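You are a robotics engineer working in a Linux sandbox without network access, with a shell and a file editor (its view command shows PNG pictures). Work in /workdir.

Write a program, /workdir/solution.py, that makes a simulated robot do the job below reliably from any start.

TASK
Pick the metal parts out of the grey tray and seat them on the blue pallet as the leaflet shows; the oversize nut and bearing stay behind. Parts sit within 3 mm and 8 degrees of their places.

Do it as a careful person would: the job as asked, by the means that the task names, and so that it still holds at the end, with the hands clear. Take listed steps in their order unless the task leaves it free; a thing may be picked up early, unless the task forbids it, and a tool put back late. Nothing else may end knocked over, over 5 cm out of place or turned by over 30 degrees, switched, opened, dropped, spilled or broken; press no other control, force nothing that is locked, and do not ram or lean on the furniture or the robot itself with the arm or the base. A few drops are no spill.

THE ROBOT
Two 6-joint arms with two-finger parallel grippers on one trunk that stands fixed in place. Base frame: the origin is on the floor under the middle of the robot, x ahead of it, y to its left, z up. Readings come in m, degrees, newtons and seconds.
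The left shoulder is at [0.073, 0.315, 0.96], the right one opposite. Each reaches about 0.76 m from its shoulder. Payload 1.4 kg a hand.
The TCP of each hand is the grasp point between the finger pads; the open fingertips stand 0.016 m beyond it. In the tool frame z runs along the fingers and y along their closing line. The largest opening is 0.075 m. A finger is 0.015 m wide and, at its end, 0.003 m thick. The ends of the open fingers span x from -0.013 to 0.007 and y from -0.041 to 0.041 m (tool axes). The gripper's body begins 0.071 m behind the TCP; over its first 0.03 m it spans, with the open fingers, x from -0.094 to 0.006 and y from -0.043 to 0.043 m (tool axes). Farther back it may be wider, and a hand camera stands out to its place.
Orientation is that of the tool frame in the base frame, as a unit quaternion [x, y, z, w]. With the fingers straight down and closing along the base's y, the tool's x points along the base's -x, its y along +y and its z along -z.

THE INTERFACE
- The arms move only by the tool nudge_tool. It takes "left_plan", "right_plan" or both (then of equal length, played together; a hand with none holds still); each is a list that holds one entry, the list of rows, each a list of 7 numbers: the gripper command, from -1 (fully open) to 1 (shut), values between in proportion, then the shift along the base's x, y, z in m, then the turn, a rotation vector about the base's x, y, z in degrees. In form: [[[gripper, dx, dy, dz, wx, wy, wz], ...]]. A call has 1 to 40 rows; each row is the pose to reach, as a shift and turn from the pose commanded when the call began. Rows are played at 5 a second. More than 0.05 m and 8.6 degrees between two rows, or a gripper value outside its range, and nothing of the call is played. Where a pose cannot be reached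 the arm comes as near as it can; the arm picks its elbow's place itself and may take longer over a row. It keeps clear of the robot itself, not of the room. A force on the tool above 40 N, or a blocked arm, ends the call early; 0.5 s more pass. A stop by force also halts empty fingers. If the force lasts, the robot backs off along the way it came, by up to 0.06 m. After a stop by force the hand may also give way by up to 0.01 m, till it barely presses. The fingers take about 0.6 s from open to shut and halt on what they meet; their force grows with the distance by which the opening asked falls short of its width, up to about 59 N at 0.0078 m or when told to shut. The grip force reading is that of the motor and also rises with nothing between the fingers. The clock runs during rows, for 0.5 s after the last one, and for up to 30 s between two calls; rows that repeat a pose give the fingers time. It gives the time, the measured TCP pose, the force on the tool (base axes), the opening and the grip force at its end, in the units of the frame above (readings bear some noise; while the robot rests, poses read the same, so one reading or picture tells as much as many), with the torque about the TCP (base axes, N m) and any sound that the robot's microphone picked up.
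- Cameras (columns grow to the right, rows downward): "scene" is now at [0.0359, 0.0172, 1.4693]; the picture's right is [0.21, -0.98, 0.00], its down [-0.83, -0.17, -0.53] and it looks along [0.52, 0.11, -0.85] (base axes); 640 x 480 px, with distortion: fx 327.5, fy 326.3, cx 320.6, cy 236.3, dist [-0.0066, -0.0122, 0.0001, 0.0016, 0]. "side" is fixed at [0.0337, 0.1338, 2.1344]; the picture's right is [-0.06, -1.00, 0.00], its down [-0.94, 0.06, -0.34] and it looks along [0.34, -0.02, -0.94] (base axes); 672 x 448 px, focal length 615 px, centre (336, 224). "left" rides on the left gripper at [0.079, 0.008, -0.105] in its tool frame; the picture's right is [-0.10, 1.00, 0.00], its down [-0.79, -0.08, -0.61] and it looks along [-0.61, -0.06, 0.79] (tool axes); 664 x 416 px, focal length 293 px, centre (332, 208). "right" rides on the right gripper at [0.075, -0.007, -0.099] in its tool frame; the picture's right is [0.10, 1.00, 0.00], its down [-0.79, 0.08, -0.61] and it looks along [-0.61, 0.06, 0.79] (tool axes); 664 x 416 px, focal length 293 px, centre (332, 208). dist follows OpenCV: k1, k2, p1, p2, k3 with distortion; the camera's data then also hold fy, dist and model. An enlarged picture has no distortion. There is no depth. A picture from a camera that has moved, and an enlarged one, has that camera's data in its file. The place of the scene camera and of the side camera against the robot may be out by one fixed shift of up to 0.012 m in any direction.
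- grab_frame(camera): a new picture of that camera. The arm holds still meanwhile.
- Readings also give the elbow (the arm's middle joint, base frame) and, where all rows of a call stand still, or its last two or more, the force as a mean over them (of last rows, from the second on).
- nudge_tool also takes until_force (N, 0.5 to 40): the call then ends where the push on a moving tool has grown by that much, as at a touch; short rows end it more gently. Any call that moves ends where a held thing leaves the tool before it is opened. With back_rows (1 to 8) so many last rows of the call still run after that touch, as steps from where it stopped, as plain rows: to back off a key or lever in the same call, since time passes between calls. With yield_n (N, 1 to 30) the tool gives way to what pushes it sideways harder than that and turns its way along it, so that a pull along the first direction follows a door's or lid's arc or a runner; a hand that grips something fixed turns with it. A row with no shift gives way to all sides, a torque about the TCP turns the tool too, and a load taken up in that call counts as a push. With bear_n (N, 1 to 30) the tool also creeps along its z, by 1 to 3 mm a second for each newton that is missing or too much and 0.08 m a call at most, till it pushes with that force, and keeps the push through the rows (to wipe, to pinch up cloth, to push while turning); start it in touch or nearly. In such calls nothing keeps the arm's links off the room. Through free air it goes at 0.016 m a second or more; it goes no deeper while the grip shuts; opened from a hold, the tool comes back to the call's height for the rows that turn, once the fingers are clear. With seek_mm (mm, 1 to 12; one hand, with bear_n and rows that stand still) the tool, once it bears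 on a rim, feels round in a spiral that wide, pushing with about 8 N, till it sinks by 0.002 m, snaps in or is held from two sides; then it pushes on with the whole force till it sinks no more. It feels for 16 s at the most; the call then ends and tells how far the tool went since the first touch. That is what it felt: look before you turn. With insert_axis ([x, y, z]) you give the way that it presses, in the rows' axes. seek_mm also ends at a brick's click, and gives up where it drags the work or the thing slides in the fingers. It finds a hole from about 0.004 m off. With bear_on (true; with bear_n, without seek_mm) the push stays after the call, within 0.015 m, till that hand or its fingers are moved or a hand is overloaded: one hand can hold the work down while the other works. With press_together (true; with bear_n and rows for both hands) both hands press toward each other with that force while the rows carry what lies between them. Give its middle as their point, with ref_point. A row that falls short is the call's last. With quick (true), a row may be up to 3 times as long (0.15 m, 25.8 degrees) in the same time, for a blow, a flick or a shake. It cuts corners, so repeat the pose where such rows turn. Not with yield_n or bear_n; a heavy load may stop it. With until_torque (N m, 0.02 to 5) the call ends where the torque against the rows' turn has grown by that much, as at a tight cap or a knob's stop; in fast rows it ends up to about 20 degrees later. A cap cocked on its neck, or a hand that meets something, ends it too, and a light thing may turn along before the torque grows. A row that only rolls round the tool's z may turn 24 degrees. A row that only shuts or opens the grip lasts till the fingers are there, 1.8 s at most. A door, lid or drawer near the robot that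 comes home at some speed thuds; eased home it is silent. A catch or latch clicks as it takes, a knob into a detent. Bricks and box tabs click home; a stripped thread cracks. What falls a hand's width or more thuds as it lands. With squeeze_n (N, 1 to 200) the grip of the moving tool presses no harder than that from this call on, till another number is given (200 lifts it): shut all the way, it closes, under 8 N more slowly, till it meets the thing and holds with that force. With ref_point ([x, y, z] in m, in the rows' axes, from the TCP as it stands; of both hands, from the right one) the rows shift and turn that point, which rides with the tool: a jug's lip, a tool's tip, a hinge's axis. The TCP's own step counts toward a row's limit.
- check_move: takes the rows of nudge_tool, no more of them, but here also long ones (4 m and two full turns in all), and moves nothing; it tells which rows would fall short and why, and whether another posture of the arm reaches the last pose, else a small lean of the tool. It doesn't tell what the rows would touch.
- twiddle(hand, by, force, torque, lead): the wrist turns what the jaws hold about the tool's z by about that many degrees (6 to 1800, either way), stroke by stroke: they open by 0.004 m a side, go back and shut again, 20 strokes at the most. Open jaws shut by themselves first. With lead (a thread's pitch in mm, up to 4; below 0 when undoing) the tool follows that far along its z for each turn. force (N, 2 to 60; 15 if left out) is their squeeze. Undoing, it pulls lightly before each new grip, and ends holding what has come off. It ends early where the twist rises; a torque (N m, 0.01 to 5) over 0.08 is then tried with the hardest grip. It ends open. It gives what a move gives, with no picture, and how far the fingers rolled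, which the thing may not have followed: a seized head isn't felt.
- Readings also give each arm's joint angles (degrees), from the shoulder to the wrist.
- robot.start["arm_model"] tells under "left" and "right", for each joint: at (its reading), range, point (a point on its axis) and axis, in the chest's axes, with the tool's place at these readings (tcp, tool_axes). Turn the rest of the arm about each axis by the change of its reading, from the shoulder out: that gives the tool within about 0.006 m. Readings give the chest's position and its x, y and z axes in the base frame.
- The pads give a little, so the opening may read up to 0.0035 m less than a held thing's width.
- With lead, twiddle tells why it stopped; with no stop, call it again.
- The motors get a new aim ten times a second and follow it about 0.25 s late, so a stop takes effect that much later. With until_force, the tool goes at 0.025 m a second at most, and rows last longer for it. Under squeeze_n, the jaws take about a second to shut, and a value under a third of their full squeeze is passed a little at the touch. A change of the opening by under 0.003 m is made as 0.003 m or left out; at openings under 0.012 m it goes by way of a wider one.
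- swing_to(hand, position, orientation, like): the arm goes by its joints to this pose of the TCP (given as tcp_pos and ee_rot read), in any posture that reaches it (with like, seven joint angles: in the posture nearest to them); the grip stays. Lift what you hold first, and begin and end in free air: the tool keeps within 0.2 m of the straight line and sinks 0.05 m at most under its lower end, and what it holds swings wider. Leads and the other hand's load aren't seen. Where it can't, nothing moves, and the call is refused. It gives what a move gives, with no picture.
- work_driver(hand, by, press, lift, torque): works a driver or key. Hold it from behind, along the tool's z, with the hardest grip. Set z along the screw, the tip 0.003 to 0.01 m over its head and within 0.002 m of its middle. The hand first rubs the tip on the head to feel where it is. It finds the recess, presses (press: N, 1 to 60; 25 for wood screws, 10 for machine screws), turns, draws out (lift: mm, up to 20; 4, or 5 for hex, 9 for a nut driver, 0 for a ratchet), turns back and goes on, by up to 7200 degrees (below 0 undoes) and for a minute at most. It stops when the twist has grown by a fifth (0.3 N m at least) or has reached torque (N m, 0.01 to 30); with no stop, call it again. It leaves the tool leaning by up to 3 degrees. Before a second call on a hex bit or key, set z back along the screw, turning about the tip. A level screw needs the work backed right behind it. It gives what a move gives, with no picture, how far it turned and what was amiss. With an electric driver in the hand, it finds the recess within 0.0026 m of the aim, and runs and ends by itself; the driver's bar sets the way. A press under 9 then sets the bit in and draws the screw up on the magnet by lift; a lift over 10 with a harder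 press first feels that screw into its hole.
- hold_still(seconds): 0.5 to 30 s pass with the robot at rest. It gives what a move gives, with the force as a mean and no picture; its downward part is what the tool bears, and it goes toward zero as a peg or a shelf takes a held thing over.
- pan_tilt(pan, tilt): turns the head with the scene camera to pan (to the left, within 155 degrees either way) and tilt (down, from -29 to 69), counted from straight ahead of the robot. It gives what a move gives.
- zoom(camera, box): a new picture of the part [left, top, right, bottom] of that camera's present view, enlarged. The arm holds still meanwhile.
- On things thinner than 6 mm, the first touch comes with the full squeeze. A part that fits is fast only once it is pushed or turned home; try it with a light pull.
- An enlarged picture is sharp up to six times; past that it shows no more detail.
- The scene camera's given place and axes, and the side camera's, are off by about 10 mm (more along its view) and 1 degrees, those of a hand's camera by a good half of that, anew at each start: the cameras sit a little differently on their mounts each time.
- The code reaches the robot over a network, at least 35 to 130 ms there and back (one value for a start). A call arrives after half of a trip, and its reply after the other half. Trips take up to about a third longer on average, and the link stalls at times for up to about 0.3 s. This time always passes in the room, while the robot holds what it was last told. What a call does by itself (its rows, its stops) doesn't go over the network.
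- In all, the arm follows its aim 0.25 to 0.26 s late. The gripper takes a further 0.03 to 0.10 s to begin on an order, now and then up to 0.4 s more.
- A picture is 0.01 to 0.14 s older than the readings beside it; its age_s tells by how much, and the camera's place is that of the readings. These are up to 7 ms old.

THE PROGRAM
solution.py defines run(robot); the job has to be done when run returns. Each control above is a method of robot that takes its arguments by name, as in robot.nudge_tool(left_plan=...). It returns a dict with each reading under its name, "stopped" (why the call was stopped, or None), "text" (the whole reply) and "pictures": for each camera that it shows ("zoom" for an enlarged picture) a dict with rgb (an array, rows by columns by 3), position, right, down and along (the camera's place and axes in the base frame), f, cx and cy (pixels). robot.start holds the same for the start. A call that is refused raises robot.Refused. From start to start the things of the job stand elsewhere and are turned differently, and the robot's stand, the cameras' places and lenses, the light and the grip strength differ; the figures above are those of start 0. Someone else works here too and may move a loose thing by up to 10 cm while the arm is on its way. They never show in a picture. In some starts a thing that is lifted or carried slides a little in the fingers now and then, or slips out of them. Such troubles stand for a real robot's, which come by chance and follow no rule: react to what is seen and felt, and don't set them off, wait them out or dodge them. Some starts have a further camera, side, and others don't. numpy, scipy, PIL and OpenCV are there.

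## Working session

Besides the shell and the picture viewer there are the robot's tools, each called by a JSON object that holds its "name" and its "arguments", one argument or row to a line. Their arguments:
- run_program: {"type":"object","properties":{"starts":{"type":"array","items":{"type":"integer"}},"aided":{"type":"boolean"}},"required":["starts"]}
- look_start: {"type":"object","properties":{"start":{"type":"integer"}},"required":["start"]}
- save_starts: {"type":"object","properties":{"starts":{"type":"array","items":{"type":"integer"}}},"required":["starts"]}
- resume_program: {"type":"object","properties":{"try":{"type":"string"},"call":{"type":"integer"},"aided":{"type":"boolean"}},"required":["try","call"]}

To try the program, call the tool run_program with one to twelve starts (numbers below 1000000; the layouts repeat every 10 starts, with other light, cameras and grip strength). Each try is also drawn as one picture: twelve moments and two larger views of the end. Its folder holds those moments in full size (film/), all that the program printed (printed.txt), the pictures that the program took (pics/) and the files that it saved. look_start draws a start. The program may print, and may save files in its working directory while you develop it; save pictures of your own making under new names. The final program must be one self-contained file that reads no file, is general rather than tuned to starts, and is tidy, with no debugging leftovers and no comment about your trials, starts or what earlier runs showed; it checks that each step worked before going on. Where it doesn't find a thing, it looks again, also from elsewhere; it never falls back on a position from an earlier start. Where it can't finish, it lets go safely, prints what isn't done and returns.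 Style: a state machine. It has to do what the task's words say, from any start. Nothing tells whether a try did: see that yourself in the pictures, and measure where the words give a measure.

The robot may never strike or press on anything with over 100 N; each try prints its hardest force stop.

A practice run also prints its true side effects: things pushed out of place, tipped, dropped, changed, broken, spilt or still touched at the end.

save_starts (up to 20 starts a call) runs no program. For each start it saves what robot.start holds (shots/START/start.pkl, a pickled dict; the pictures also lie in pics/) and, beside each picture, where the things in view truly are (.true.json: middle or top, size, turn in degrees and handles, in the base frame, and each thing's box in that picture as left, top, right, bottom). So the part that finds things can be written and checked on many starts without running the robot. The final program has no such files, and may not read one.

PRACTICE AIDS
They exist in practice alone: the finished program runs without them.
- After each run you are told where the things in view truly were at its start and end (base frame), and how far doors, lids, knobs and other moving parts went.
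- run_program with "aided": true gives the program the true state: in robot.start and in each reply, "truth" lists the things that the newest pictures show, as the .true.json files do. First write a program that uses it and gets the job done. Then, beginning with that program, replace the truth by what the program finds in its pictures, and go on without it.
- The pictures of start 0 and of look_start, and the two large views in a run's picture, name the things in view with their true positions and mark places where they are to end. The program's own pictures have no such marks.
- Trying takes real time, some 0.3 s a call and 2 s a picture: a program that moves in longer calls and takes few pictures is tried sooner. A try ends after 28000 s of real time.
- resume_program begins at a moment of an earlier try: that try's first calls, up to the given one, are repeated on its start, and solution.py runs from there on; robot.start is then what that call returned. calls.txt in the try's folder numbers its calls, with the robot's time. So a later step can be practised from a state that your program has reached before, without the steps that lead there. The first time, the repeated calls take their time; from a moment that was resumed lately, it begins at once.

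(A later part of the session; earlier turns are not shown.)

```bash
cd /workdir/dev; ls; cat final.sh; cat build.sh; wc -l kin.py vis.py shapes.py pallet.py arm.py find.py plan.py job.py; cat rec.py
```

```text
__pycache__
arm.py
base.py
build.sh
cal2.py
cal3.py
calls.py
cmds.py
devlib.py
ed.py
exp1.py
exp2.py
exp3.py
exp4.py
exp5.py
exp6.py
exp7.py
final.py
final.sh
find.py
good_029.py
job.py
judge.py
kin.py
kin0.py
kincal.py
lg.py
lg.sh
lint.py
load.py
meas.py
mont.py
moved.py
odd.sh
old
old2
old3
old4
old5
old6
old7
old8
palcal.pkl
palcal.py
pallet.py
partcal.py
pics.py
plan.py
rec.py
rp.py
shapes.py
t1.py
t10.py
t11.py
t12.py
t13.py
t14.py
t15.py
t16.py
t17.py
t18.py
t19.py
t2.py
t20.py
t21.py
t22.py
t23.py
t24.py
t25.py
t26.py
t27.py
t28.py
t29.py
t3.py
t30.py
t31.py
t32.py
t33.py
t34.py
t35.py
t36.py
t37.py
t38.py
t39.py
t4.py
t40.py
t41.py
t42.py
t43.py
t44.py
t45.py
t46.py
t47.py
t48.py
t49.py
t5.py
t50.py
t51.py
t52.py
t53.py
t54.py
t55.py
t56.py
t57.py
t58.py
t59.py
t6.py
t60.py
t61.py
t62.py
t63.py
t64.py
t65.py
t66.py
t67.py
t7.py
t70.py
t71.py
t72.py
t73.py
t74.py
t75.py
t76.py
t77.py
t78.py
t79.py
t8.py
t80.py
t81.py
t82.py
t83.py
t9.py
t_kin.py
vis.py
#!/bin/bash
cd /workdir/dev; cat kin.py vis.py shapes.py pallet.py arm.py find.py plan.py job.py | grep -v '^ *if DEBUG' > final.py; python -m py_compile final.py && python lint.py final.py && [ "$1" = install ] && cp final.py ../solution.py; wc -l final.py
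#!/bin/bash
cd /workdir/dev; cat kin.py vis.py shapes.py pallet.py arm.py find.py plan.py ${1:-job.py} rec.py > ../solution.py; python -m py_compile ../solution.py && wc -l ../solution.py
   169 kin.py
   301 vis.py
   234 shapes.py
   130 pallet.py
   302 arm.py
   425 find.py
   300 plan.py
   400 job.py
  2261 total

import pickle as _pk, time as _time, traceback as _tb, os as _os
np.set_printoptions(precision=1,suppress=True,linewidth=170)
DEBUG=True
_L=[]
def log(*a): _L.append('%d '%len(REC.log)+' '.join(str(x) for x in a))
def say(m):
    if m.cost==math.inf: return 'NONE'
    T=m.frame@m.grip.frame; q=m.arm.solve(T); G=m.grip.frame
    return '%s%.1f a%d t%d j6=%.0f w%d %s'%(m.arm.hand[0].upper(),m.cost,math.degrees(math.copysign(math.acos(min(1,-G[2,2])),-G[2,0])),math.copysign(math.degrees(math.acos(min(1,-T[2,2]))),-T[2,0]),q[5]/DEG,m.grip.width*1e3,('seat' if m.seat else '@%.2f,%.2f,%.2f'%tuple(m.frame[:3,3]))+(' ROUGH%d'%math.degrees(math.acos(np.clip(m.frame[2,2],-1,1))) if m.grip.rough else ''))
def note(what,name,view,model,fit,*more):
    if what in('take','held','still','sits','pallet') : REC.views.append(dict(n=len(REC.log),what=what,name=name,cam=view.frame.copy(),prior=model.frame.copy(),fit=fit.frame,share=fit.share,ground=getattr(getattr(model,'ground',None),'name',None)))
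    if what in('still','sits','locate','identify'):
        REC.notes.append((len(REC.log),what,name,fit.share,more))
        if what=='identify' or fit.share>{'still':.5,'sits':.47,'locate':.64}[what] and (what!='sits' or (more[0]<1.7 and more[1]<.3 and (more[2]<1.1 or more[3]<2.5))): return
    log(' ',what,name,'%.2f'%fit.share,*[np.round(m,1) if np.ndim(m) else round(float(m),2) for m in more])
    im=view.rgb[:,:,::-1].copy(); E=edges_in_sight(model,view,fit.frame); U=view.pixels(apply(fit.frame,E.points)[E.seen])
    for u in U:
        if abs(u).max()<5000: cv2.circle(im,tuple(int(x) for x in u*8),6,(0,0,255),-1,cv2.LINE_AA,3)
    if what in('still','sits') and len(U): im=cv2.resize(cv2.getRectSubPix(im,(200,150),tuple(map(float,U.mean(0)))),None,fx=2,fy=2)
    cv2.imwrite('n%04d_%s_%s.jpg'%(len(REC.log),what,name.replace(' ','')),im)
class Rec:
    def __init__(s,r):
        if 'left' not in r.start.get('pictures',{}):
            r.start['pictures']={c:r.grab_frame(camera=c)['pictures'][c] for c in('scene','left','right')}
        s.r=r; s.start=r.start; s.Refused=r.Refused; s.log=[]; s.t0=_time.time(); s.notes=[]; s.views=[]; s.dice=np.random.default_rng(int(r.start["pictures"]["scene"]["rgb"].sum()))
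    def __getattr__(s,name):
        def f(**k):
            if DROP and name=='nudge_tool' and JOB.held and JOB.holding() and _L and _state() in('deliver','take','line_up'):
                key=list(k)[0]; rows=[list(x) for x in k[key][0]]
                if len(rows)>=4 and s.dice.uniform()<DROP*len(rows)/16:
                    i=s.dice.integers(1,len(rows)-1); n=len(rows); rows=rows[:i+1]+[list(rows[min(j,n-1)]) for j in range(i+1,max(n,i+7))]
                    for x in rows[i:i+3]: x[0]=float(np.clip(1-2*(JOB.move.grip.width+.006)/.075,-1,1))
                    if len(rows)<=40: k={key:[rows]}; log('DROP',JOB.held.kind.name,'row',i,'of',n,(JOB.move.arm.tool()[:3,3]+rows[i][1:4])*1e3)
            a=getattr(s.r,name)(**k)
            b=dict(a); b['pictures']={c:{x:y for x,y in p.items() if x!='rgb'} for c,p in a.get('pictures',{}).items()}
            s.log.append((name,k,b))
            if a.get('stopped'): log('[stopped]',a['stopped'])
            if 'out of reach' in a.get('text',''): log('[reach]',[l[55:150] for l in a['text'].split('\n') if 'out of reach' in l])
            if 'sound' in a or 'thud' in a.get('text',''): log('[sound]',a.get('sound'),[l for l in a['text'].split('\n') if 'thud' in l])
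            if len(s.log)>LIMIT: raise SystemExit
            return a
        return f
    def save(s):
        _pk.dump(dict(start=s.start,log=s.log,notes=s.notes,views=s.views,arms=[dict(hand=a.hand,sightings=a.sightings,mount=a.mount,errors=a.errors) for a in JOB.arms]),open('rec.pkl','wb')); open('log.txt','w').write('\n'.join(_L)+'\n')
_run=run
LIMIT=1500
DROP=0
FILLED={8:10,10:9}
def _state():
    for l in _L[::-1]:
        w=l.split()
        if len(w)==2 and hasattr(Job,w[1]): return w[1]
def run(robot):
    global REC,JOB
    REC=Rec(robot)
    JOB=Job(REC)
    if robot.start['time_s']>5:
        for seat in JOB.scene.pallet.seats[:FILLED[int(robot.start['time_s'])//100]]: seat.filled=True
        seated=Pallet.seated; Pallet.seated=lambda p:[] if p.frame is None else seated(p)
    try: JOB.run()
    except SystemExit: print('LIMIT')
    finally:
        REC.save(); print('real',round(_time.time()-REC.t0),'cpu',round(_time.process_time()))
```

```bash
cd /workdir/dev; export OMP_NUM_THREADS=1; ./final.sh; cat job.py
```

```text
undefined []
unused []
unused attrs set()
long [1846]
2236 final.py

# ---------------------------------------------------------------- the job

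TRIES, FAULTS = 14, 10  # how often a seat is tried, and how often a state may break off
PUSH = 7 * MM  # how far below its seat a part is commanded, so that the soft joints press it home
HEAD_POSES = [(0, 55), (0, 55), (0, 47), (14, 58), (-14, 58), (0, 64), (28, 50), (-28, 50)]


class Job:
    """The state machine: each state is a method that returns the next one, or None at the end.

    It begins with prepare, survey and calibrate. A part then goes through survey, choose, take, deliver, line_up,
    insert and back_off; where one grip cannot bring it to its seat, set_down lays it where a better one can.
    Whatever goes wrong leads back to survey, which also checks every seat that should be filled.
    """

    def __init__(self, robot):
        self.link = Link(robot)
        self.arms, self.head, self.scene = self.link.arms, self.link.head, Scene(self.link.head)
        self.relief = self.planner = self.move = self.due = self.held = self.origin = self.goal = None
        self.tries, self.misses = collections.Counter(), collections.defaultdict(list)
        self.deliveries = self.blind = self.faults = 0
        self.searched = self.second_round = False
        self.sought, self.dice = set(), np.random.default_rng(0)

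    def run(self):
        state = self.prepare
        while state:
            if DEBUG: log(state.__name__)
            try:
                state = state()
            except (self.link.robot.Refused, ArithmeticError, LookupError, ValueError, cv2.error) as fault:
                if DEBUG: log('FAULT', _tb.format_exc())
                print(f"The state '{state.__name__}' broke off: {fault}")
                state = self.recover
        left = ", ".join(seat.kind.name for seat in self.open_seats())
        print(f"Not seated: {left}." if left else "All twelve parts are seated.")

    # ---- states

    def prepare(self):
        """Finds each hand's camera on its hand, and gets the arms out of the head camera's way."""
        for arm in self.arms:
            for turn in (-25, -10, -40):
                arm.swing(np.array([turn, -5, 88, 55, 90, 0]) * DEG)
                if arm.find_fingertips():
                    break
            arm.swing(PARK)
        self.head.turn(*HEAD_POSES[0])
        return self.survey

    def survey(self):
        """Parks the arms and looks at the pallet, the tray and all the parts."""
        for arm in self.arms:
            self.park(arm)
        if self.held and not self.holding():
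            return self.lose
        if not self.scene.survey([apply(arm.tool(), hand_points(arm, arm.opening)) for arm in self.arms], self.held):
            return self.look_round
        self.relief, self.searched = Relief(self.scene), False
        if not self.arms[0].sightings and not self.arms[1].sightings:
            return self.calibrate
        if not self.held:
            return self.choose
        self.planner = Planner(self.arms, self.scene, self.held, self.planner.seat, self.dice, self.planner.away_from)
        return self.deliver

    def look_round(self):
        """The tray or the pallet was not seen: looks again, then from other head poses, where the arms learn anew."""
        self.blind += 1
        if self.blind >= len(HEAD_POSES):
            return self.finish
        if HEAD_POSES[self.blind] != HEAD_POSES[self.blind - 1]:
            self.head.turn(*HEAD_POSES[self.blind])
            self.scene.wood = None
            for arm in self.arms:
                arm.sightings = []
        return self.survey

    def calibrate(self):
        """Shows each arm the tray and the pallet from several postures, to learn the arm's errors."""
        for arm in self.arms:
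            places = [self.scene.tray.frame[:3, 3], self.scene.pallet.frame[:3, 3]]
            for place, count in zip(sorted(places, key=lambda place: length(place - shoulder(arm.hand))), (5, 3)):
                for q in viewpoints(arm, self.relief, place, count):
                    if self.travel(arm, q, 44 * MM):
                        self.bearings(arm, self.scene.landmarks(), (9,) if len(arm.sightings) < 2 else (4, 9))
            self.park(arm)
        return self.survey if any(arm.sightings for arm in self.arms) else self.look_round

    def choose(self):
        """Takes the leaflet's first open step, and the easiest part for it; one that lies astray goes first."""
        seat = next((seat for seat in self.open_seats() if self.tries[seat] < TRIES), None)
        if seat is None:
            return self.finish
        parts = [part for part in self.scene.parts if part.kind is seat.kind]
        if seat.kind in self.scene.missing() and not self.searched and not (parts and seat in self.sought):
            self.sought.add(seat)
            return self.search
        self.tries[seat] += 1
        dice = self.dice if self.tries[seat] > 2 else None
        astray = [part for part in parts if part.ground is not self.scene.foam or part.handled]
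        untouched = [part for part in parts if part not in astray]
        for candidates, rough in itertools.product((astray, untouched), (False, True)):
            planners = [Planner(self.arms, self.scene, part, seat, dice) for part in candidates]
            moves = [(planner.taking(rough, self.misses[seat][1:]), planner) for planner in planners]
            self.move, self.planner = min(moves, key=lambda pair: pair[0].cost, default=(Move(), None))
            if self.move.cost < DEAD_END:
                if DEBUG: log(seat.kind.name, say(self.move))
                return self.take
        if DEBUG: log(seat.kind.name, len(parts), 'NONE')
        self.tries[seat] += 2
        for part in parts:
            part.doubted = True
        self.due = (astray or parts or [None])[0]
        return self.make_room if self.due else self.survey

    def make_room(self):
        """No grip fits the part that is due: picks a close neighbour of it to be laid aside."""
        gaps = {part: length(part.middle - self.due.middle) - part.kind.shape.radius for part in self.scene.parts}
        for part in sorted(gaps, key=gaps.get):
            seat = next((seat for seat in self.open_seats() if seat.kind is part.kind), None)
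            if seat and part is not self.due and gaps[part] < 0.055:
                self.planner = Planner(self.arms, self.scene, part, seat, away_from=self.due)
                self.move = self.planner.taking()
                if self.move.cost < DEAD_END:
                    if DEBUG: log(part.kind.name, say(self.move))
                    return self.take
        return self.drag

    def drag(self):
        """No neighbour is in the way of a grip: presses the shut fingertips on the part and pulls it into the open."""
        self.planner = Planner(self.arms, self.scene, self.due, None)
        pull = self.planner.best_pull()
        move = Move() if pull is None else self.planner.dragging(pull)
        if DEBUG: log('DRAG', pull if pull is None else pull * 1e3, move.cost < math.inf and say(move))
        if move.cost < math.inf:
            move.arm.aim_opening(0)
            if self.hover(move.arm, move.tool, 0.06):
                pressed = raised(self.as_seen(move.arm, move.tool), -PUSH)
                pulled = pose(shift=pull) @ pressed
                move.arm.glide(raised(pressed, LIFT), pressed, pulled, raised(pulled, PUSH + LIFT), pace=0.006)
        return self.survey

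    def search(self):
        """Looks for missing parts on the tray's rim; then with the hands' cameras along its walls and on the pallet."""
        self.searched, wanted = True, self.scene.missing()
        self.scene.look_on_rim()
        walls = apply(self.scene.tray.frame, np.array([-X, Y, -Y, X]) * [*Tray.OUTER, 0] / 2 - Tray.DEPTH * Z)
        for place in [*walls[np.argsort(walls[:, 0])], self.scene.pallet.frame[:3, 3]]:
            if self.scene.missing() != wanted:
                break
            for arm in sorted(self.arms, key=lambda arm: length(place - shoulder(arm.hand))):
                if any(self.travel(arm, q, 44 * MM) for q in viewpoints(arm, self.relief, place, 1)):
                    self.comb(arm)
                    break
            for arm in self.arms:
                self.park(arm)
        self.relief = Relief(self.scene)
        return self.choose

    def take(self):
        """Looks at the part from above, closes the fingers on it and lifts it.

        If the hand's camera keeps failing to make it out, every fourth try goes by what the head has just seen.
        """
        arm, grip, part = self.move.arm, self.move.grip, self.planner.part
        part.frame, part.doubted, misses = self.move.frame, True, self.misses[self.planner.seat]
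        misses.append(self.move)
        arm.aim_opening(grip.opening)
        if not self.hover(arm, self.move.tool, 0.06):
            return self.survey
        seen = Part(part.kind, self.as_seen(arm, part.frame), part.ground, propped=part.propped)
        view = arm.look(seen.middle + corners([0.035] * 3))
        fit = refit(seen, view, 16 * MM, 10 * DEG, sink=1.2 * MM)
        if DEBUG: note('take', part.kind.name, view, seen, fit, (fit.frame - seen.frame)[:3, 3] * 1e3)
        if fit.share < 0.33 and len(misses) % 4:
            return self.survey
        tool = (seen.frame if fit.share < 0.33 else fit.frame) @ grip.frame
        if arm.alight(tool, LIFT, 2.5 * MM, 2 * MM) is None:
            return self.back_off
        shift = step_between(tool, arm.tool())[:3] * [1, 0, 1]
        arm.set_opening(0)
        if DEBUG: log('grip', round(arm.opening * 1e3, 1), 'off', step_between(tool, arm.tool())[:3] * 1e3)
        if not self.holding():
            return self.back_off
        misses.clear()
        self.scene.parts.remove(part)
        self.held, self.origin, self.deliveries = Part(part.kind, part.frame), part.frame, 0
        self.move.grip = Grip(grip.frame @ pose(shift=shift), grip.width, rough=grip.rough)
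        arm.glide(raised(arm.tool(), LIFT))
        return self.deliver

    def deliver(self):
        """Carries the part to its seat or, if this grip does not get it there, to a bare place or its old one."""
        arm, grip = self.move.arm, self.move.grip
        if not self.holding():
            return self.lose
        self.deliveries += 1
        if self.deliveries > 1:
            self.planner.dice = self.dice
        move = self.planner.placing(arm, grip, to_seat=self.deliveries <= 3)
        if DEBUG: log(say(move))
        if self.deliveries > 9:
            return self.let_go
        if move.cost == math.inf or self.deliveries > 7:
            move = Move(DEAD_END, arm, grip, self.origin)
        if not (self.hover(arm, move.tool, 0.055 if move.seat else 0.04) and self.holding()):
            return self.deliver
        self.move = move
        return self.line_up if move.seat else self.set_down

    def set_down(self):
        """Lowers the part onto the bare place under it."""
        arm, frame = self.move.arm, self.move.frame
        tool = self.as_seen(arm, frame) @ self.move.grip.frame
        if not (arm.glide(raised(tool, LIFT), raised(tool, 5 * MM)) and self.holding()):
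            return self.deliver
        arm.glide(raised(tool, -4 * MM), pace=0.005)
        if DEBUG: log('down', (arm.tool() - tool)[:3, 3] * 1e3)
        foot = apply(frame, self.held.kind.shape.hull)[:, 2].min()
        part = Part(self.held.kind, frame, min(self.scene.grounds, key=lambda ground: abs(ground.height - foot)))
        part.handled, part.doubted = True, self.move.grip.rough
        self.scene.parts.append(part)
        return self.back_off

    def let_go(self):
        """No good place can be reached: lowers the part onto whatever is under it."""
        arm = self.move.arm
        tools = raised(arm.tool(), -np.arange(0, 0.3, 2 * MM))
        free = (self.planner.relief.clearance(tools, self.bulk(arm)) > 0) & ~np.isnan(arm.solve(tools, 0.0)[:, 0])
        arm.glide(tools[max(np.argmin(free) - 1, 0)])
        return self.back_off

    def line_up(self):
        """Brings the part just over its seat, as the hand's camera sees both."""
        arm, seat, pallet = self.move.arm, self.move.seat, self.scene.pallet
        for last in (False, True):
            self.measure_grip()
            offset = self.bearings(arm, [pallet, *pallet.seated()])
            if not self.holding():
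                return self.lose
            if offset is None:
                return self.survey
            self.goal = offset @ self.move.tool
            if self.planner.seating(arm, self.move.grip).cost == math.inf:
                return self.deliver
            if not (last or arm.glide(raised(self.goal, seat.entry + 7 * MM))):
                return self.deliver
        return self.insert

    def insert(self):
        """Lowers the part into its seat; where it stays on top, tries again a little to each side."""
        arm, seat = self.move.arm, self.move.seat
        aim = arm.alight(raised(self.goal, seat.entry + 4 * MM), 0.01, 1.2 * MM, 4 * MM)
        twists = about(Z, np.array([1, 1, -1, -1, 1, -1, 0]) * 3 * DEG * bool(seat.kind.sides))
        for shift in [] if aim is None else [0 * X, *circle(3.2 * MM, 6)[0]]:
            over = pose(shift=shift) @ aim
            pushed = raised(over, -seat.entry - 4 * MM - PUSH)
            arm.glide(*[over] * bool(shift.any()), pushed, pace=0.006)
            if DEBUG: log('in', (arm.tool() - self.goal)[:3, 3] * 1e3)
            if (arm.tool() - self.goal)[2, 3] > 1.2 * MM and self.holding():
                arm.glide(*turned(pose(shift=[*circle(3 * MM, 6)[0], 0 * X]) @ pushed, twists))
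                if DEBUG: log('wiggled', (arm.tool() - self.goal)[:3, 3] * 1e3)
            if not self.holding():
                break
            if (arm.tool() - self.goal)[2, 3] < max(3.2 * MM, 0.4 * seat.entry):
                seat.filled = True
                return self.back_off
            arm.glide(raised(over, 2 * MM))
        if not self.holding():
            return self.lose
        arm.glide(raised(self.goal, seat.entry + LIFT))
        return self.deliver

    def lose(self):
        """The part has left the fingers: lifts them before they open. The survey tells if it fell into its seat."""
        if DEBUG: log('LOST', self.held.kind.name, round(self.move.arm.opening * 1e3, 1), self.move.arm.tool()[:3, 3] * 1e3)
        if self.move.seat:
            self.move.seat.filled = True
        self.move.arm.glide(raised(self.move.arm.tool(), LIFT))
        return self.back_off

    def back_off(self):
        """Stops pressing, lets go and lifts the fingers clear."""
        arm = self.move.arm
        arm.follow([arm.q])
        arm.set_opening(self.move.grip.opening)
        self.held = None
        arm.glide(raised(arm.tool(), LIFT))
        self.relief = Relief(self.scene)
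        return self.survey

    def recover(self):
        """A state broke off: looks at everything anew or, after too many such faults, only lets go."""
        self.faults += 1
        if self.faults < FAULTS:
            return self.survey
        return self.let_go if self.held and self.faults < FAULTS + 3 else None

    def finish(self):
        """Lays down what is still held, and goes back once to the steps that failed."""
        if self.held:
            self.deliveries = max(self.deliveries, 3)
            return self.deliver
        if self.second_round or self.blind >= len(HEAD_POSES) or not self.open_seats():
            return None
        self.second_round, self.tries = True, collections.Counter(dict.fromkeys(self.open_seats(), TRIES // 2))
        return self.survey

    # ---- steps that states share

    def open_seats(self):
        return [seat for seat in self.scene.pallet.seats if not seat.filled]

    def holding(self):
        return self.move.grip.holds(self.move.arm.opening)

    def load(self, arm):
        """Points on what the arm holds, in its tool's frame."""
        held = self.held and arm is self.move.arm
        return apply(inv(self.move.grip.frame), self.held.kind.shape.hull[::2]) if held else np.zeros((0, 3))

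    def bulk(self, arm):
        return np.vstack([hand_points(arm, max(arm.opening, arm.aimed_opening())), self.load(arm)])

    def travel(self, arm, goal, wanted=14 * MM, relief=None, most_lack=0.59):
        """Swings an arm to these readings, if there is a way with room enough; tells whether it got there."""
        stops, lack = route(arm, relief or self.relief, goal, self.bulk(arm), wanted)
        if DEBUG and lack > 0.3: log('ROUTE LACKS', round(lack, 2))
        return lack <= most_lack and arm.swing(*stops)

    def hover(self, arm, tool, height):
        q = arm.solve(raised(tool, LIFT), 0.0)
        return not np.isnan(q[0]) and self.travel(arm, perch(arm, q, tool[2, 3] + height), relief=self.planner.relief)

    def park(self, arm):
        if np.abs(arm.q - PARK).max() > 3 * DEG:
            if any(self.travel(arm, PARK, 24 * MM, most_lack=1) if self.relief else arm.swing(PARK) for _ in range(3)):
                arm.settle(PARK)

    def look(self, arm):
        """A whole picture of a hand's camera that knows what hides things in it, and what is too far off to tell."""
        view = arm.look()
        view.hide(view.silhouette(apply(arm.tool(), self.load(arm)), 3 * MM), beyond=0.55)
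        return view

    def bearings(self, arm, things, reaches=(3, 7)):
        """Corrects an arm by what its camera sees of known things; gives how far off they still seem, or None."""
        view = self.look(arm)
        middle = np.r_[arm.tool()[:2, 3], self.scene.deck.height]
        group = Group([thing for thing in things if length(thing.frame[:3, 3] - middle) < 0.6], pose(shift=middle))
        for reach in reaches if group.members else ():
            fit = sight(group, view, arm.tool(), reach)
            if DEBUG: note('pallet', '', view, group, fit, step_between(arm.tool(), fit.frame @ inv(group.frame) @ arm.tool()) * np.repeat([1e3, 1 / DEG], 3), fit.count)
            if fit.share > 0.55 and fit.count > 100:
                return arm.learn(group.frame, view, fit)
        return None

    def as_seen(self, arm, frame):
        """A pose in the scene, corrected for what is left of the arm's errors where it now stands."""
        offset = self.bearings(arm, self.scene.landmarks())
        return frame if offset is None else offset @ frame

    def comb(self, arm):
        """Sweeps all that the hand's camera sees for missing parts."""
        back = inv(self.as_seen(arm, np.eye(4)))

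        def corrected(view):
            view.frame = back @ view.frame
            return view

        whole = corrected(self.look(arm))
        for ground in self.scene.grounds:
            self.scene.sweep(ground, whole, lambda place: corrected(arm.look(place + corners([0.045, 0.045, 0.01]))))

    def measure_grip(self):
        """Finds the held part in the hand's camera; it can only have slid on the pads, or turned about their line."""
        arm, grip, part = self.move.arm, self.move.grip, self.held
        tool, shape = arm.tool(), part.kind.shape
        part.frame = tool @ inv(grip.frame)
        view = arm.look(part.middle + corners([shape.radius + 0.012] * 2 + [shape.height / 2 + 0.01]))
        for other in self.scene.pallet.seated():
            if 0 < view.inside(other.middle)[2] < view.inside(part.middle)[2]:
                view.hide(other.cover(view, 2 * MM))
        slides = grid(span(6 * MM, 1.5 * MM), [0], span(6 * MM, 1.5 * MM))
        frames = [tool @ pose(rot(turn * Y), PAD + slides) @ pose(shift=-PAD) @ inv(grip.frame)
                  for turn in span(12 * DEG, 4 * DEG)]
        scores = np.concatenate([rank(part, view, group, 0.8 * MM) for group in frames])
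        covariance = hinged(grip.frame @ pose(shift=PAD), [2 * MM, 0.5 * MM, 2 * MM, 0.01, 0.04, 0.015])
        fits = [fit_edges(part, view, start, covariance, [2, 1.2, 0.8, 0.6], part.frame)
                for start in [part.frame, *distinct(np.concatenate(frames), scores, 2, 3 * MM, 0.02)]]
        fit = max(fits, key=lambda fit: fit.share * (1.1 if fit is fits[0] else 1))
        if DEBUG: note('held', part.kind.name, view, part, fit, step_between(tool @ pose(shift=PAD), fit.frame @ grip.frame @ pose(shift=PAD)) * np.repeat([1e3, 1 / DEG], 3))
        if fit.share > 0.35:
            self.move.grip = Grip(inv(fit.frame) @ tool, grip.width)


def run(robot):
    Job(robot).run()
```

```bash
cd /workdir/dev; sed -n 1835,1860p final.py; cat plan.py | sed -n 1,300p
```

```text
                        for arm in self.arms for grip in [*self.grips, *rough_grips(part)]], 0) + 60 * length(pulls)
        for share in (0.6, 1):
            cells = self.relief.cells(apply(part.frame, part.kind.shape.hull) + share * pulls[:, None])
            clear = (np.abs(self.relief.heights[cells] - part.ground.height) < MM) & (self.relief.inland[cells] > 0.03)
            costs[~clear.all(1)] = math.inf
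        return pulls[costs.argmin()] if costs.min() < math.inf else None

    def dragging(self, pull):
        """Which arm lays its shut fingertips on top of the part for this pull, and how."""
        part, offsets = self.part, np.array([0 * X, *circle(7 * MM, 6)[0]])
        top = np.r_[part.middle[:2], apply(part.frame, part.kind.shape.hull)[:, 2].max()]
        axes = np.array([tool_turn(yaw * DEG, pitch * DEG) for yaw in range(0, 360, 15) for pitch in range(-45, 46, 15)])
        moves = []
        for arm, offset in itertools.product(self.arms, offsets):
            tools = pose(axes, top + offset - axes @ (TIP * Z))
            costs = self.strain(arm, tools, 0) + self.strain(arm, pose(shift=pull) @ tools, 0) + 3.0 * offset.any()
            moves.append(Move(costs.min(), arm, Grip(inv(part.frame) @ tools[costs.argmin()], 0), part.frame))
        return min(moves, key=lambda move: move.cost)

# ---------------------------------------------------------------- the job

TRIES, FAULTS = 14, 10  # how often a seat is tried, and how often a state may break off
PUSH = 7 * MM  # how far below its seat a part is commanded, so that the soft joints press it home
HEAD_POSES = [(0, 55), (0, 55), (0, 47), (14, 58), (-14, 58), (0, 64), (28, 50), (-28, 50)]



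# ---------------------------------------------------------------- room for the hands

SAG = 18 * MM  # how far a moving tool may hang below its way


def hand_points(arm, opening):
    """Points on the fingers, the gripper's body and the camera, in the tool's frame."""
    points = []
    for z in np.array([16, 10, 3, -5, -13, -21, -30, -40, -54]) * MM:
        xs = np.linspace(finger_back(z), 0.007, int((0.007 - finger_back(z)) / 0.011) + 2)
        points.append(grid(xs, np.outer([-1, 1], opening / 2 + np.array([0, finger_thickness(z)])).ravel(), [z]))
    body = grid(np.linspace(-0.094, 0.006, 8), np.linspace(-0.052, 0.052, 8), [-0.065])
    wall = body[(np.abs(body[:, 0] + 0.044) > 0.049) | (np.abs(body[:, 1]) > 0.051)]
    lens = arm.mount[:3, 3]
    points += [body, *(wall - back * Z for back in (0.03, 0.065, 0.11)),
               apply(arm.mount, grid(*[[-0.014, 0, 0.014]] * 2, [0.002, -0.026])),
               np.linspace(lens, [0, lens[1], -0.12], 6)[1:]]
    return np.vstack(points)


class Relief:
    """The heights of all that stands on the table, widened by several margins."""

    CELL, CORNER, SHAPE = 2 * MM, np.array([0.0, -0.8]), (450, 800)
    MARGINS = np.array([2, 4, 6, 10, 14, 24, 44]) * MM

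    def __init__(self, scene, without=()):
        table, pallet, tray, whole = scene.table.height, scene.pallet, scene.tray, scene.head.whole
        self.places = np.dstack(np.indices(self.SHAPE)) * self.CELL + self.CORNER
        pixels = whole.pixels(np.dstack([self.places, np.full(self.SHAPE, table)])).astype(np.float32)
        self.bare, tall, top = (cv2.remap(mask.astype(np.uint8), pixels, None, cv2.INTER_NEAREST)
                                for mask in (scene.bare, scene.tall, whole.silhouette(scene.outline)))
        self.inland = cv2.distanceTransform(top, cv2.DIST_L2, 3) * self.CELL
        self.heights = (table + 0.3 * tall).astype(np.float32)
        self.paint(tray.outline(Tray.OUTER), tray.frame[2, 3])
        self.paint(tray.outline(Tray.FOAM), scene.foam.height, 1)
        self.paint(apply(pallet.frame, pallet.box), scene.deck.height)
        for seat in pallet.seats:
            if seat.pin and seat not in without:
                radius, height = seat.pin
                self.paint(apply(pallet.frame, seat.middle + circle(radius, 12)[0]), scene.deck.height + height)
        for middle, radius in scene.lumps:
            self.paint(middle + circle(radius, 12)[0], middle[2] + 0.02)
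        for part in scene.parts + pallet.seated():
            if part not in without:
                for piece in sorted(apply(part.frame, np.array(part.kind.shape.pieces)), key=lambda p: p[:, 2].max()):
                    self.paint(piece, piece[:, 2].max())
        self.widened = np.dstack([cv2.dilate(self.heights, disc(margin / self.CELL)) for margin in self.MARGINS])

    def paint(self, points, height, bare=0):
        outline = cv2.convexHull(np.round((points[:, :2] - self.CORNER)[:, ::-1] / self.CELL * 8).astype(np.int32))
        cv2.fillConvexPoly(self.heights, outline, float(height), cv2.LINE_8, 3)
        cv2.fillConvexPoly(self.bare, outline, bare, cv2.LINE_8, 3)

    def cells(self, places):
        cells = np.clip((places[..., :2] - self.CORNER) / self.CELL + 0.5, 0, np.array(self.SHAPE) - 1).astype(int)
        return cells[..., 0], cells[..., 1]

    def clearance(self, tools, points, landing=False):
        """The margin that points of the tool keep in each pose; when landing, the fingertips need it only sideways."""
        places = apply(tools.astype(np.float32), points)
        above = np.clip((0.01 - points[:, 2:]) / 0.03, 0 if landing else 1, 1) * self.MARGINS
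        clear = (self.widened[self.cells(places)] + above.astype(np.float32) < places[..., 2:]).all(-2)
        return np.r_[0, self.MARGINS][clear.sum(-1)]


def perch(arm, q, height):
    """Readings that raise the tool from these to a height: nearly straight up if the arm can, else by its shoulder."""
    tool = arm.tool(q)
    inward = unit((shoulder(arm.hand) - tool[:3, 3]) * [1, 1, 0])
    tools = pose(shift=np.outer([0, 0.01, 0.02, 0.035, 0.05], inward)) @ raised(tool, max(0, height - tool[2, 3]))
    leaning_back = q - np.outer(np.arange(60) * DEG, [0, 1, 0, 0, 0, 0])
    lifted = leaning_back[np.argmax(arm.tool(leaning_back)[:, 2, 3] >= height)]
    return next((straight for straight in arm.solve(tools) if not np.isnan(straight[0])), lifted)


def route(arm, relief, goal, points, wanted):
    """The stops of the lowest way to these readings that keeps the tool's points clear, and how much room it lacks."""
    lowest, routes = arm.tool(np.array([arm.q, goal]))[:, 2, 3].min(), []
    for rise in (0, 0.02, 0.04, 0.06, 0.085, 0.11, 0.14, 0.18, 0.24):
        stops = [arm.q, *(perch(arm, end, lowest + rise) for end in (arm.q, goal)), goal]
        way = np.concatenate([np.linspace(a, b, int(np.abs(b - a).max() / 0.03) + 2) for a, b in zip(stops, stops[1:])])
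        tools = arm.tool(way)
        places = apply(tools, points[[0, -1]])
        away = np.minimum(length((places - places[0])[..., :2]).max(1), length((places - places[-1])[..., :2]).max(1))
        need = np.minimum(wanted, 0.5 * away)
        room = relief.clearance(raised(tools, -np.minimum(SAG, 0.3 * away)), points)
        lack = np.maximum(1 - (room + 1e-4) / (need + 1e-4), 0.6 * cramped(arm.hand, way, -0.015) * (away > 0.02)).max()
        stops = [b for a, b in zip(stops, stops[1:]) if np.abs(b - a).max() > 0.3 * DEG]
        routes.append((rise + 100 * lack ** 2, stops, lack))
    return min(routes, key=lambda entry: entry[0])[1:]


def viewpoints(arm, relief, place, count):
    """Readings from which the hand's camera sees a place: first from high above it, then as unlike as can be."""
    dice = np.random.default_rng(0)
    heading = math.atan2(*(place - shoulder(arm.hand))[1::-1])
    bounds = np.array([(-1.9, 1.9), (-0.3, 0.3), (-0.5, 0.5), (0.2, 0.4), (-0.35, 0.35), (-0.5, -0.1)])
    yaw, pitch, roll, far, across, below = dice.uniform(*bounds.T, (1500, 6)).T
    turn = about(Z, heading) @ about(-Y, pitch + 0.2) @ about(X, roll) @ about(Z, yaw) @ DOWN @ arm.mount[:3, :3]
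    sight = (turn @ unit(np.c_[across, below, 1 + 0 * far])[..., None])[..., 0]
    tools = pose(turn, place - far[:, None] * sight) @ inv(arm.mount)
    qs = arm.solve(tools, 0.08)
    fine = ~np.isnan(qs[:, 0]) & (sight[:, 2] < -0.6) & (tools[:, 2, 3] < place[2] + 0.25)
    fine &= (qs[:, 0] > -0.7) & (tools[:, 1, 3] * SIDE[arm.hand] < 0.2)
    fine[fine] = relief.clearance(raised(tools[fine], -0.03), hand_points(arm, FULL_OPENING)) > 0.04
    qs, steepness = qs[fine], -sight[fine, 2] + tools[fine, 2, 3]
    chosen = [np.argmin(np.abs(qs[:, 5]) + np.abs(qs[:, 4] - math.pi / 2) - 8 * steepness)] if len(qs) else []
    while 0 < len(chosen) < count:
        chosen.append(length((qs[:, None] - qs[chosen]) * [1.5, 1.5, 1.5, 1, 1, 0.5]).min(1).argmax())
    return list(qs[chosen])


# ---------------------------------------------------------------- choosing grips and places

PAD = np.array([-0.0005, 0.0, 0.011])  # where the pads bear, in the tool's frame
GAP, LIFT = 6 * MM, 0.026  # the room on each side of a part for the open fingers, and the straight rise from a grip
RELAY, DEAD_END = 3.0, 40.0  # the cost of laying a part down on its way, and of a way that leads nowhere


class Grip:
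    """The tool's pose in a part's frame, the width between the pads, and a cost for being less sure than the best.

    A rough grip only serves to lay the part down in a better way.
    """

    def __init__(self, frame, width, cost=0.0, rough=False, gap=GAP):
        self.frame, self.width, self.cost, self.rough = frame, width, cost, rough
        self.opening = min(width + 2 * gap, FULL_OPENING)

    def holds(self, opening):
        return (0.45 * self.width if self.rough else self.width - 4 * MM) < opening < self.width + 2.5 * MM


def grips(kind, gap=GAP):
    """The ways to take a part: the pads on its axis, the tool pitched about their closing line."""
    pitches = [0, 12, 22, 32] + ([40, 45, 50, 55, 65, 78, 90, 102, 115, 128] if kind.name == "screw" else [])
    ends = np.array([[0.007, 0, TIP[2]], [finger_back(TIP[2]), 0, TIP[2]]]) - PAD
    for rank_, (turn, width, tip_height) in enumerate(kind.holds):
        for pitch in sorted({side * value for value in pitches for side in (-1, 1)}):
            axes = tool_turn(0, pitch * DEG)
            tips, side = ends @ axes.T, np.sign(pitch)
            back = max(0, (side * tips[:, 0]).max() + 2 * MM - width * MM / 2) if abs(pitch) > 35 else 0
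            pad = np.array([-side * back, 0, tip_height * MM - tips[:, 2].min()])
            yield Grip(pose(rot(turn * DEG * Z)) @ pose(axes, pad - axes @ PAD), width * MM,
                       3.0 * rank_ + 2.0 * (-48 < pitch < -35) + 6.0 * (gap < GAP), gap=gap)


def rough_grips(part):
    """The ways to take a part just as it lies: over its middle, closing along one of its axes."""
    hull = apply(part.frame, part.kind.shape.hull)
    pad = np.r_[part.middle[:2], max(part.middle[2], hull[:, 2].min() + 9 * MM)]
    for rank_, line in enumerate(part.frame[:3, :3].T):
        if abs(line[2]) < 0.2:
            for turn, pitch, gap in itertools.product((-90, 90), (0, -17, 17, -33, 33, -46, 46), (GAP, GAP / 2)):
                axes = tool_turn(math.atan2(line[1], line[0]) + turn * DEG, pitch * DEG)
                yield Grip(inv(part.frame) @ pose(axes, pad - axes @ PAD), np.ptp(hull @ axes[:, 1]),
                           bool(rank_) + 8.0 * (gap < GAP), True, gap)


class Move:
    """An arm's pose for taking a part or for putting it down, with the part's pose and the cost of all that follows."""

    def __init__(self, cost=math.inf, arm=None, grip=None, frame=None, seat=None):
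        self.cost, self.arm, self.grip, self.frame, self.seat = cost, arm, grip, frame, seat

    @property
    def tool(self):
        return self.frame @ self.grip.frame

    def is_like(self, other):
        return self.arm is other.arm and length(step_between(self.tool, other.tool)[3:]) < 20 * DEG


class Planner:
    """Finds the easiest way to bring one part to its seat: at once, or by way of bare places.

    With dice it varies its choices. With away_from, another part, it only lays the part aside, well away from that one.
    """

    def __init__(self, arms, scene, part, seat, dice=None, away_from=None):
        self.arms, self.scene, self.part, self.seat = arms, scene, part, seat
        self.dice, self.away_from = dice, away_from
        self.relief = Relief(scene, (part, seat))
        self.grips = list(grips(part.kind))

    def strain(self, arm, tools, opening):
        """The effort of bringing the hand down into each of these poses; it is endless without reach or room."""
        q = np.stack([arm.solve(tools, 0.04), arm.solve(raised(tools, LIFT), 0.015)])
        fine, costs = ~np.isnan(q).any((0, 2)), np.full(len(tools), math.inf)
        q, tools = q[1, fine], tools[fine]
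        room = self.relief.clearance(tools, hand_points(arm, opening), landing=True)
        joints = ((q[:, 4] - math.pi / 2) / 1.2) ** 2 + (q[:, 5] / 2.4) ** 4 + 3 * np.maximum(0.8 - q[:, 2], 0)
        costs[fine] = (np.where(room > 0, np.interp(room / MM, [2, 4, 6, 10, 14], [10, 3, 1.2, 0.3, 0]), math.inf)
                       + joints + 6 * (1 + tools[:, 2, 2]))
        return costs

    def efforts(self, arm, grip, frames):
        """For each pose of the part, the least effort of holding it there, and the look-alike pose that it takes."""
        turns = self.part.kind.turns
        rises = (frames[:, 2, :3] @ (turns @ grip.frame)[:, :3, :3]).transpose(1, 0, 2)
        index = np.nonzero((rises[..., 2] < -0.5) & (np.abs(rises[..., 1]) < 0.13))
        costs = np.full(rises.shape[:2], math.inf)
        costs[index] = self.strain(arm, frames[index[0]] @ (turns @ grip.frame)[index[1]], grip.opening)
        if self.dice:
            costs += self.dice.uniform(0, 1.5) + self.dice.uniform(0, 1.0, costs.shape)
        return costs.min(1), frames @ turns[costs.argmin(1)]

    def seating(self, arm, grip):
        costs, frames = self.efforts(arm, grip, raised(self.scene.pallet.frame @ self.seat.frame, [2 * MM]))
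        return Move(costs[0], arm, grip, raised(frames[0], -2 * MM), self.seat)

    def bare_poses(self, tip):
        """Poses of the part at this tip on bare places within reach, and costs for being near the table's edge."""
        kind, relief = self.part.kind, self.relief
        free = cv2.erode(relief.bare, disc(0.02 / relief.CELL)).astype(bool)
        free &= relief.widened[..., 4] < relief.heights + MM
        places = np.dstack([relief.places, relief.heights])[::12, ::12][free[::12, ::12]]
        reaches = np.array([length(places[:, :2] - shoulder(arm.hand)[:2]) for arm in self.arms])
        places = places[(reaches.min(0) < 0.55) & (reaches.max(0) < 0.8)]
        if self.away_from:
            places = places[length(places - self.away_from.middle) > 0.1]
        yaws = np.arange(0, 360, 20) if tip else np.arange(0, 360 / (kind.sides or 24), 15)
        frames = kind.resting(tip, yaws * DEG, places[:, None]).reshape(-1, 4, 4)
        frames = frames[free[relief.cells(apply(frames, kind.shape.hull[::3]))].all(1)]
        return frames, np.interp(relief.inland[relief.cells(frames[:, :3, 3])], [0.03, 0.09], [3, 0])

    def spots(self):
        """Poses of the part on bare places, and the cost of bringing it from each to its seat."""
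        frames, risks = self.bare_poses(self.part.kind.rests[0])
        holds = list(itertools.product(self.arms, self.grips))
        efforts = np.array([self.efforts(arm, grip, frames)[0] + grip.cost for arm, grip in holds])
        held = np.array([self.seating(arm, grip).cost for arm, grip in holds])
        for _ in range(3):
            lying = (efforts + held[:, None]).min(0) + RELAY + risks
            held = np.minimum(held, (efforts + lying).min(1, initial=math.inf))
        return frames, np.minimum(lying, DEAD_END)

    def righting(self, arm, grip):
        """Where to let go of a roughly held part: so that it settles as it usually rests, or else turned round."""
        for tip in np.array([0, 15, 30, 40, 50, 90, 105, 120, 135, 180]) * DEG:
            frames, risks = self.bare_poses(self.part.kind.rests[0] + tip)
            costs, frames = self.efforts(arm, grip, frames)
            costs = costs + 2 * risks + 2 * RELAY * (frames[:, 2, 3] < self.scene.foam.height - 0.01) + 5 * tip
            costs += (tip > 60 * DEG) * (2 + 2 * frames[:, :3, 2] @ self.part.frame[:3, 2])
            if costs.min(initial=math.inf) < math.inf:
                return Move(costs.min(), arm, grip, frames[costs.argmin()])
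        return Move()

    def placing(self, arm, grip, to_seat=True):
        """Where the part goes next when this arm holds it so."""
        if grip.rough:
            return self.righting(arm, grip)
        direct = self.seating(arm, grip) if to_seat and not self.away_from else Move()
        if direct.cost < RELAY + 1 or not len(self.spots[0]):
            return direct
        frames, onward = self.spots
        costs, frames = self.efforts(arm, grip, frames)
        best = (costs + onward).argmin()
        return min(direct, Move(costs[best] + onward[best], arm, grip, frames[best]), key=lambda move: move.cost)

    def taking(self, rough=False, misses=()):
        """Which arm takes the part, and how; if rough, by the makeshift grips. It shuns ways like those that missed."""
        moves, ways = [], [*rough_grips(self.part), *grips(self.part.kind, GAP / 2)] if rough else self.grips
        for arm, grip in itertools.product(self.arms, ways):
            costs, frames = self.efforts(arm, grip, self.part.frame[None])
            move = Move(costs[0] + grip.cost, arm, grip, frames[0])
            move.cost += 1.5 * sum(move.is_like(miss) for miss in misses)
            moves.append(move)
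        best = Move()
        for move in sorted(moves, key=lambda move: move.cost):
            if move.cost < best.cost:
                move.cost += self.placing(move.arm, move.grip).cost
                best = min(best, move, key=lambda move: move.cost)
        return best

    def best_pull(self):
        """The short way over its ground that brings the part to where it is easiest to grip, or None."""
        part, pulls = self.part, np.vstack([circle(reach, 16)[0] for reach in (0.035, 0.06)])
        costs = np.min([self.efforts(arm, grip, pose(shift=pulls) @ part.frame)[0] + grip.cost
                        for arm in self.arms for grip in [*self.grips, *rough_grips(part)]], 0) + 60 * length(pulls)
        for share in (0.6, 1):
            cells = self.relief.cells(apply(part.frame, part.kind.shape.hull) + share * pulls[:, None])
            clear = (np.abs(self.relief.heights[cells] - part.ground.height) < MM) & (self.relief.inland[cells] > 0.03)
            costs[~clear.all(1)] = math.inf
        return pulls[costs.argmin()] if costs.min() < math.inf else None

    def dragging(self, pull):
        """Which arm lays its shut fingertips on top of the part for this pull, and how."""
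        part, offsets = self.part, np.array([0 * X, *circle(7 * MM, 6)[0]])
        top = np.r_[part.middle[:2], apply(part.frame, part.kind.shape.hull)[:, 2].max()]
        axes = np.array([tool_turn(yaw * DEG, pitch * DEG) for yaw in range(0, 360, 15) for pitch in range(-45, 46, 15)])
        moves = []
        for arm, offset in itertools.product(self.arms, offsets):
            tools = pose(axes, top + offset - axes @ (TIP * Z))
            costs = self.strain(arm, tools, 0) + self.strain(arm, pose(shift=pull) @ tools, 0) + 3.0 * offset.any()
            moves.append(Move(costs.min(), arm, Grip(inv(part.frame) @ tools[costs.argmin()], 0), part.frame))
        return min(moves, key=lambda move: move.cost)
```

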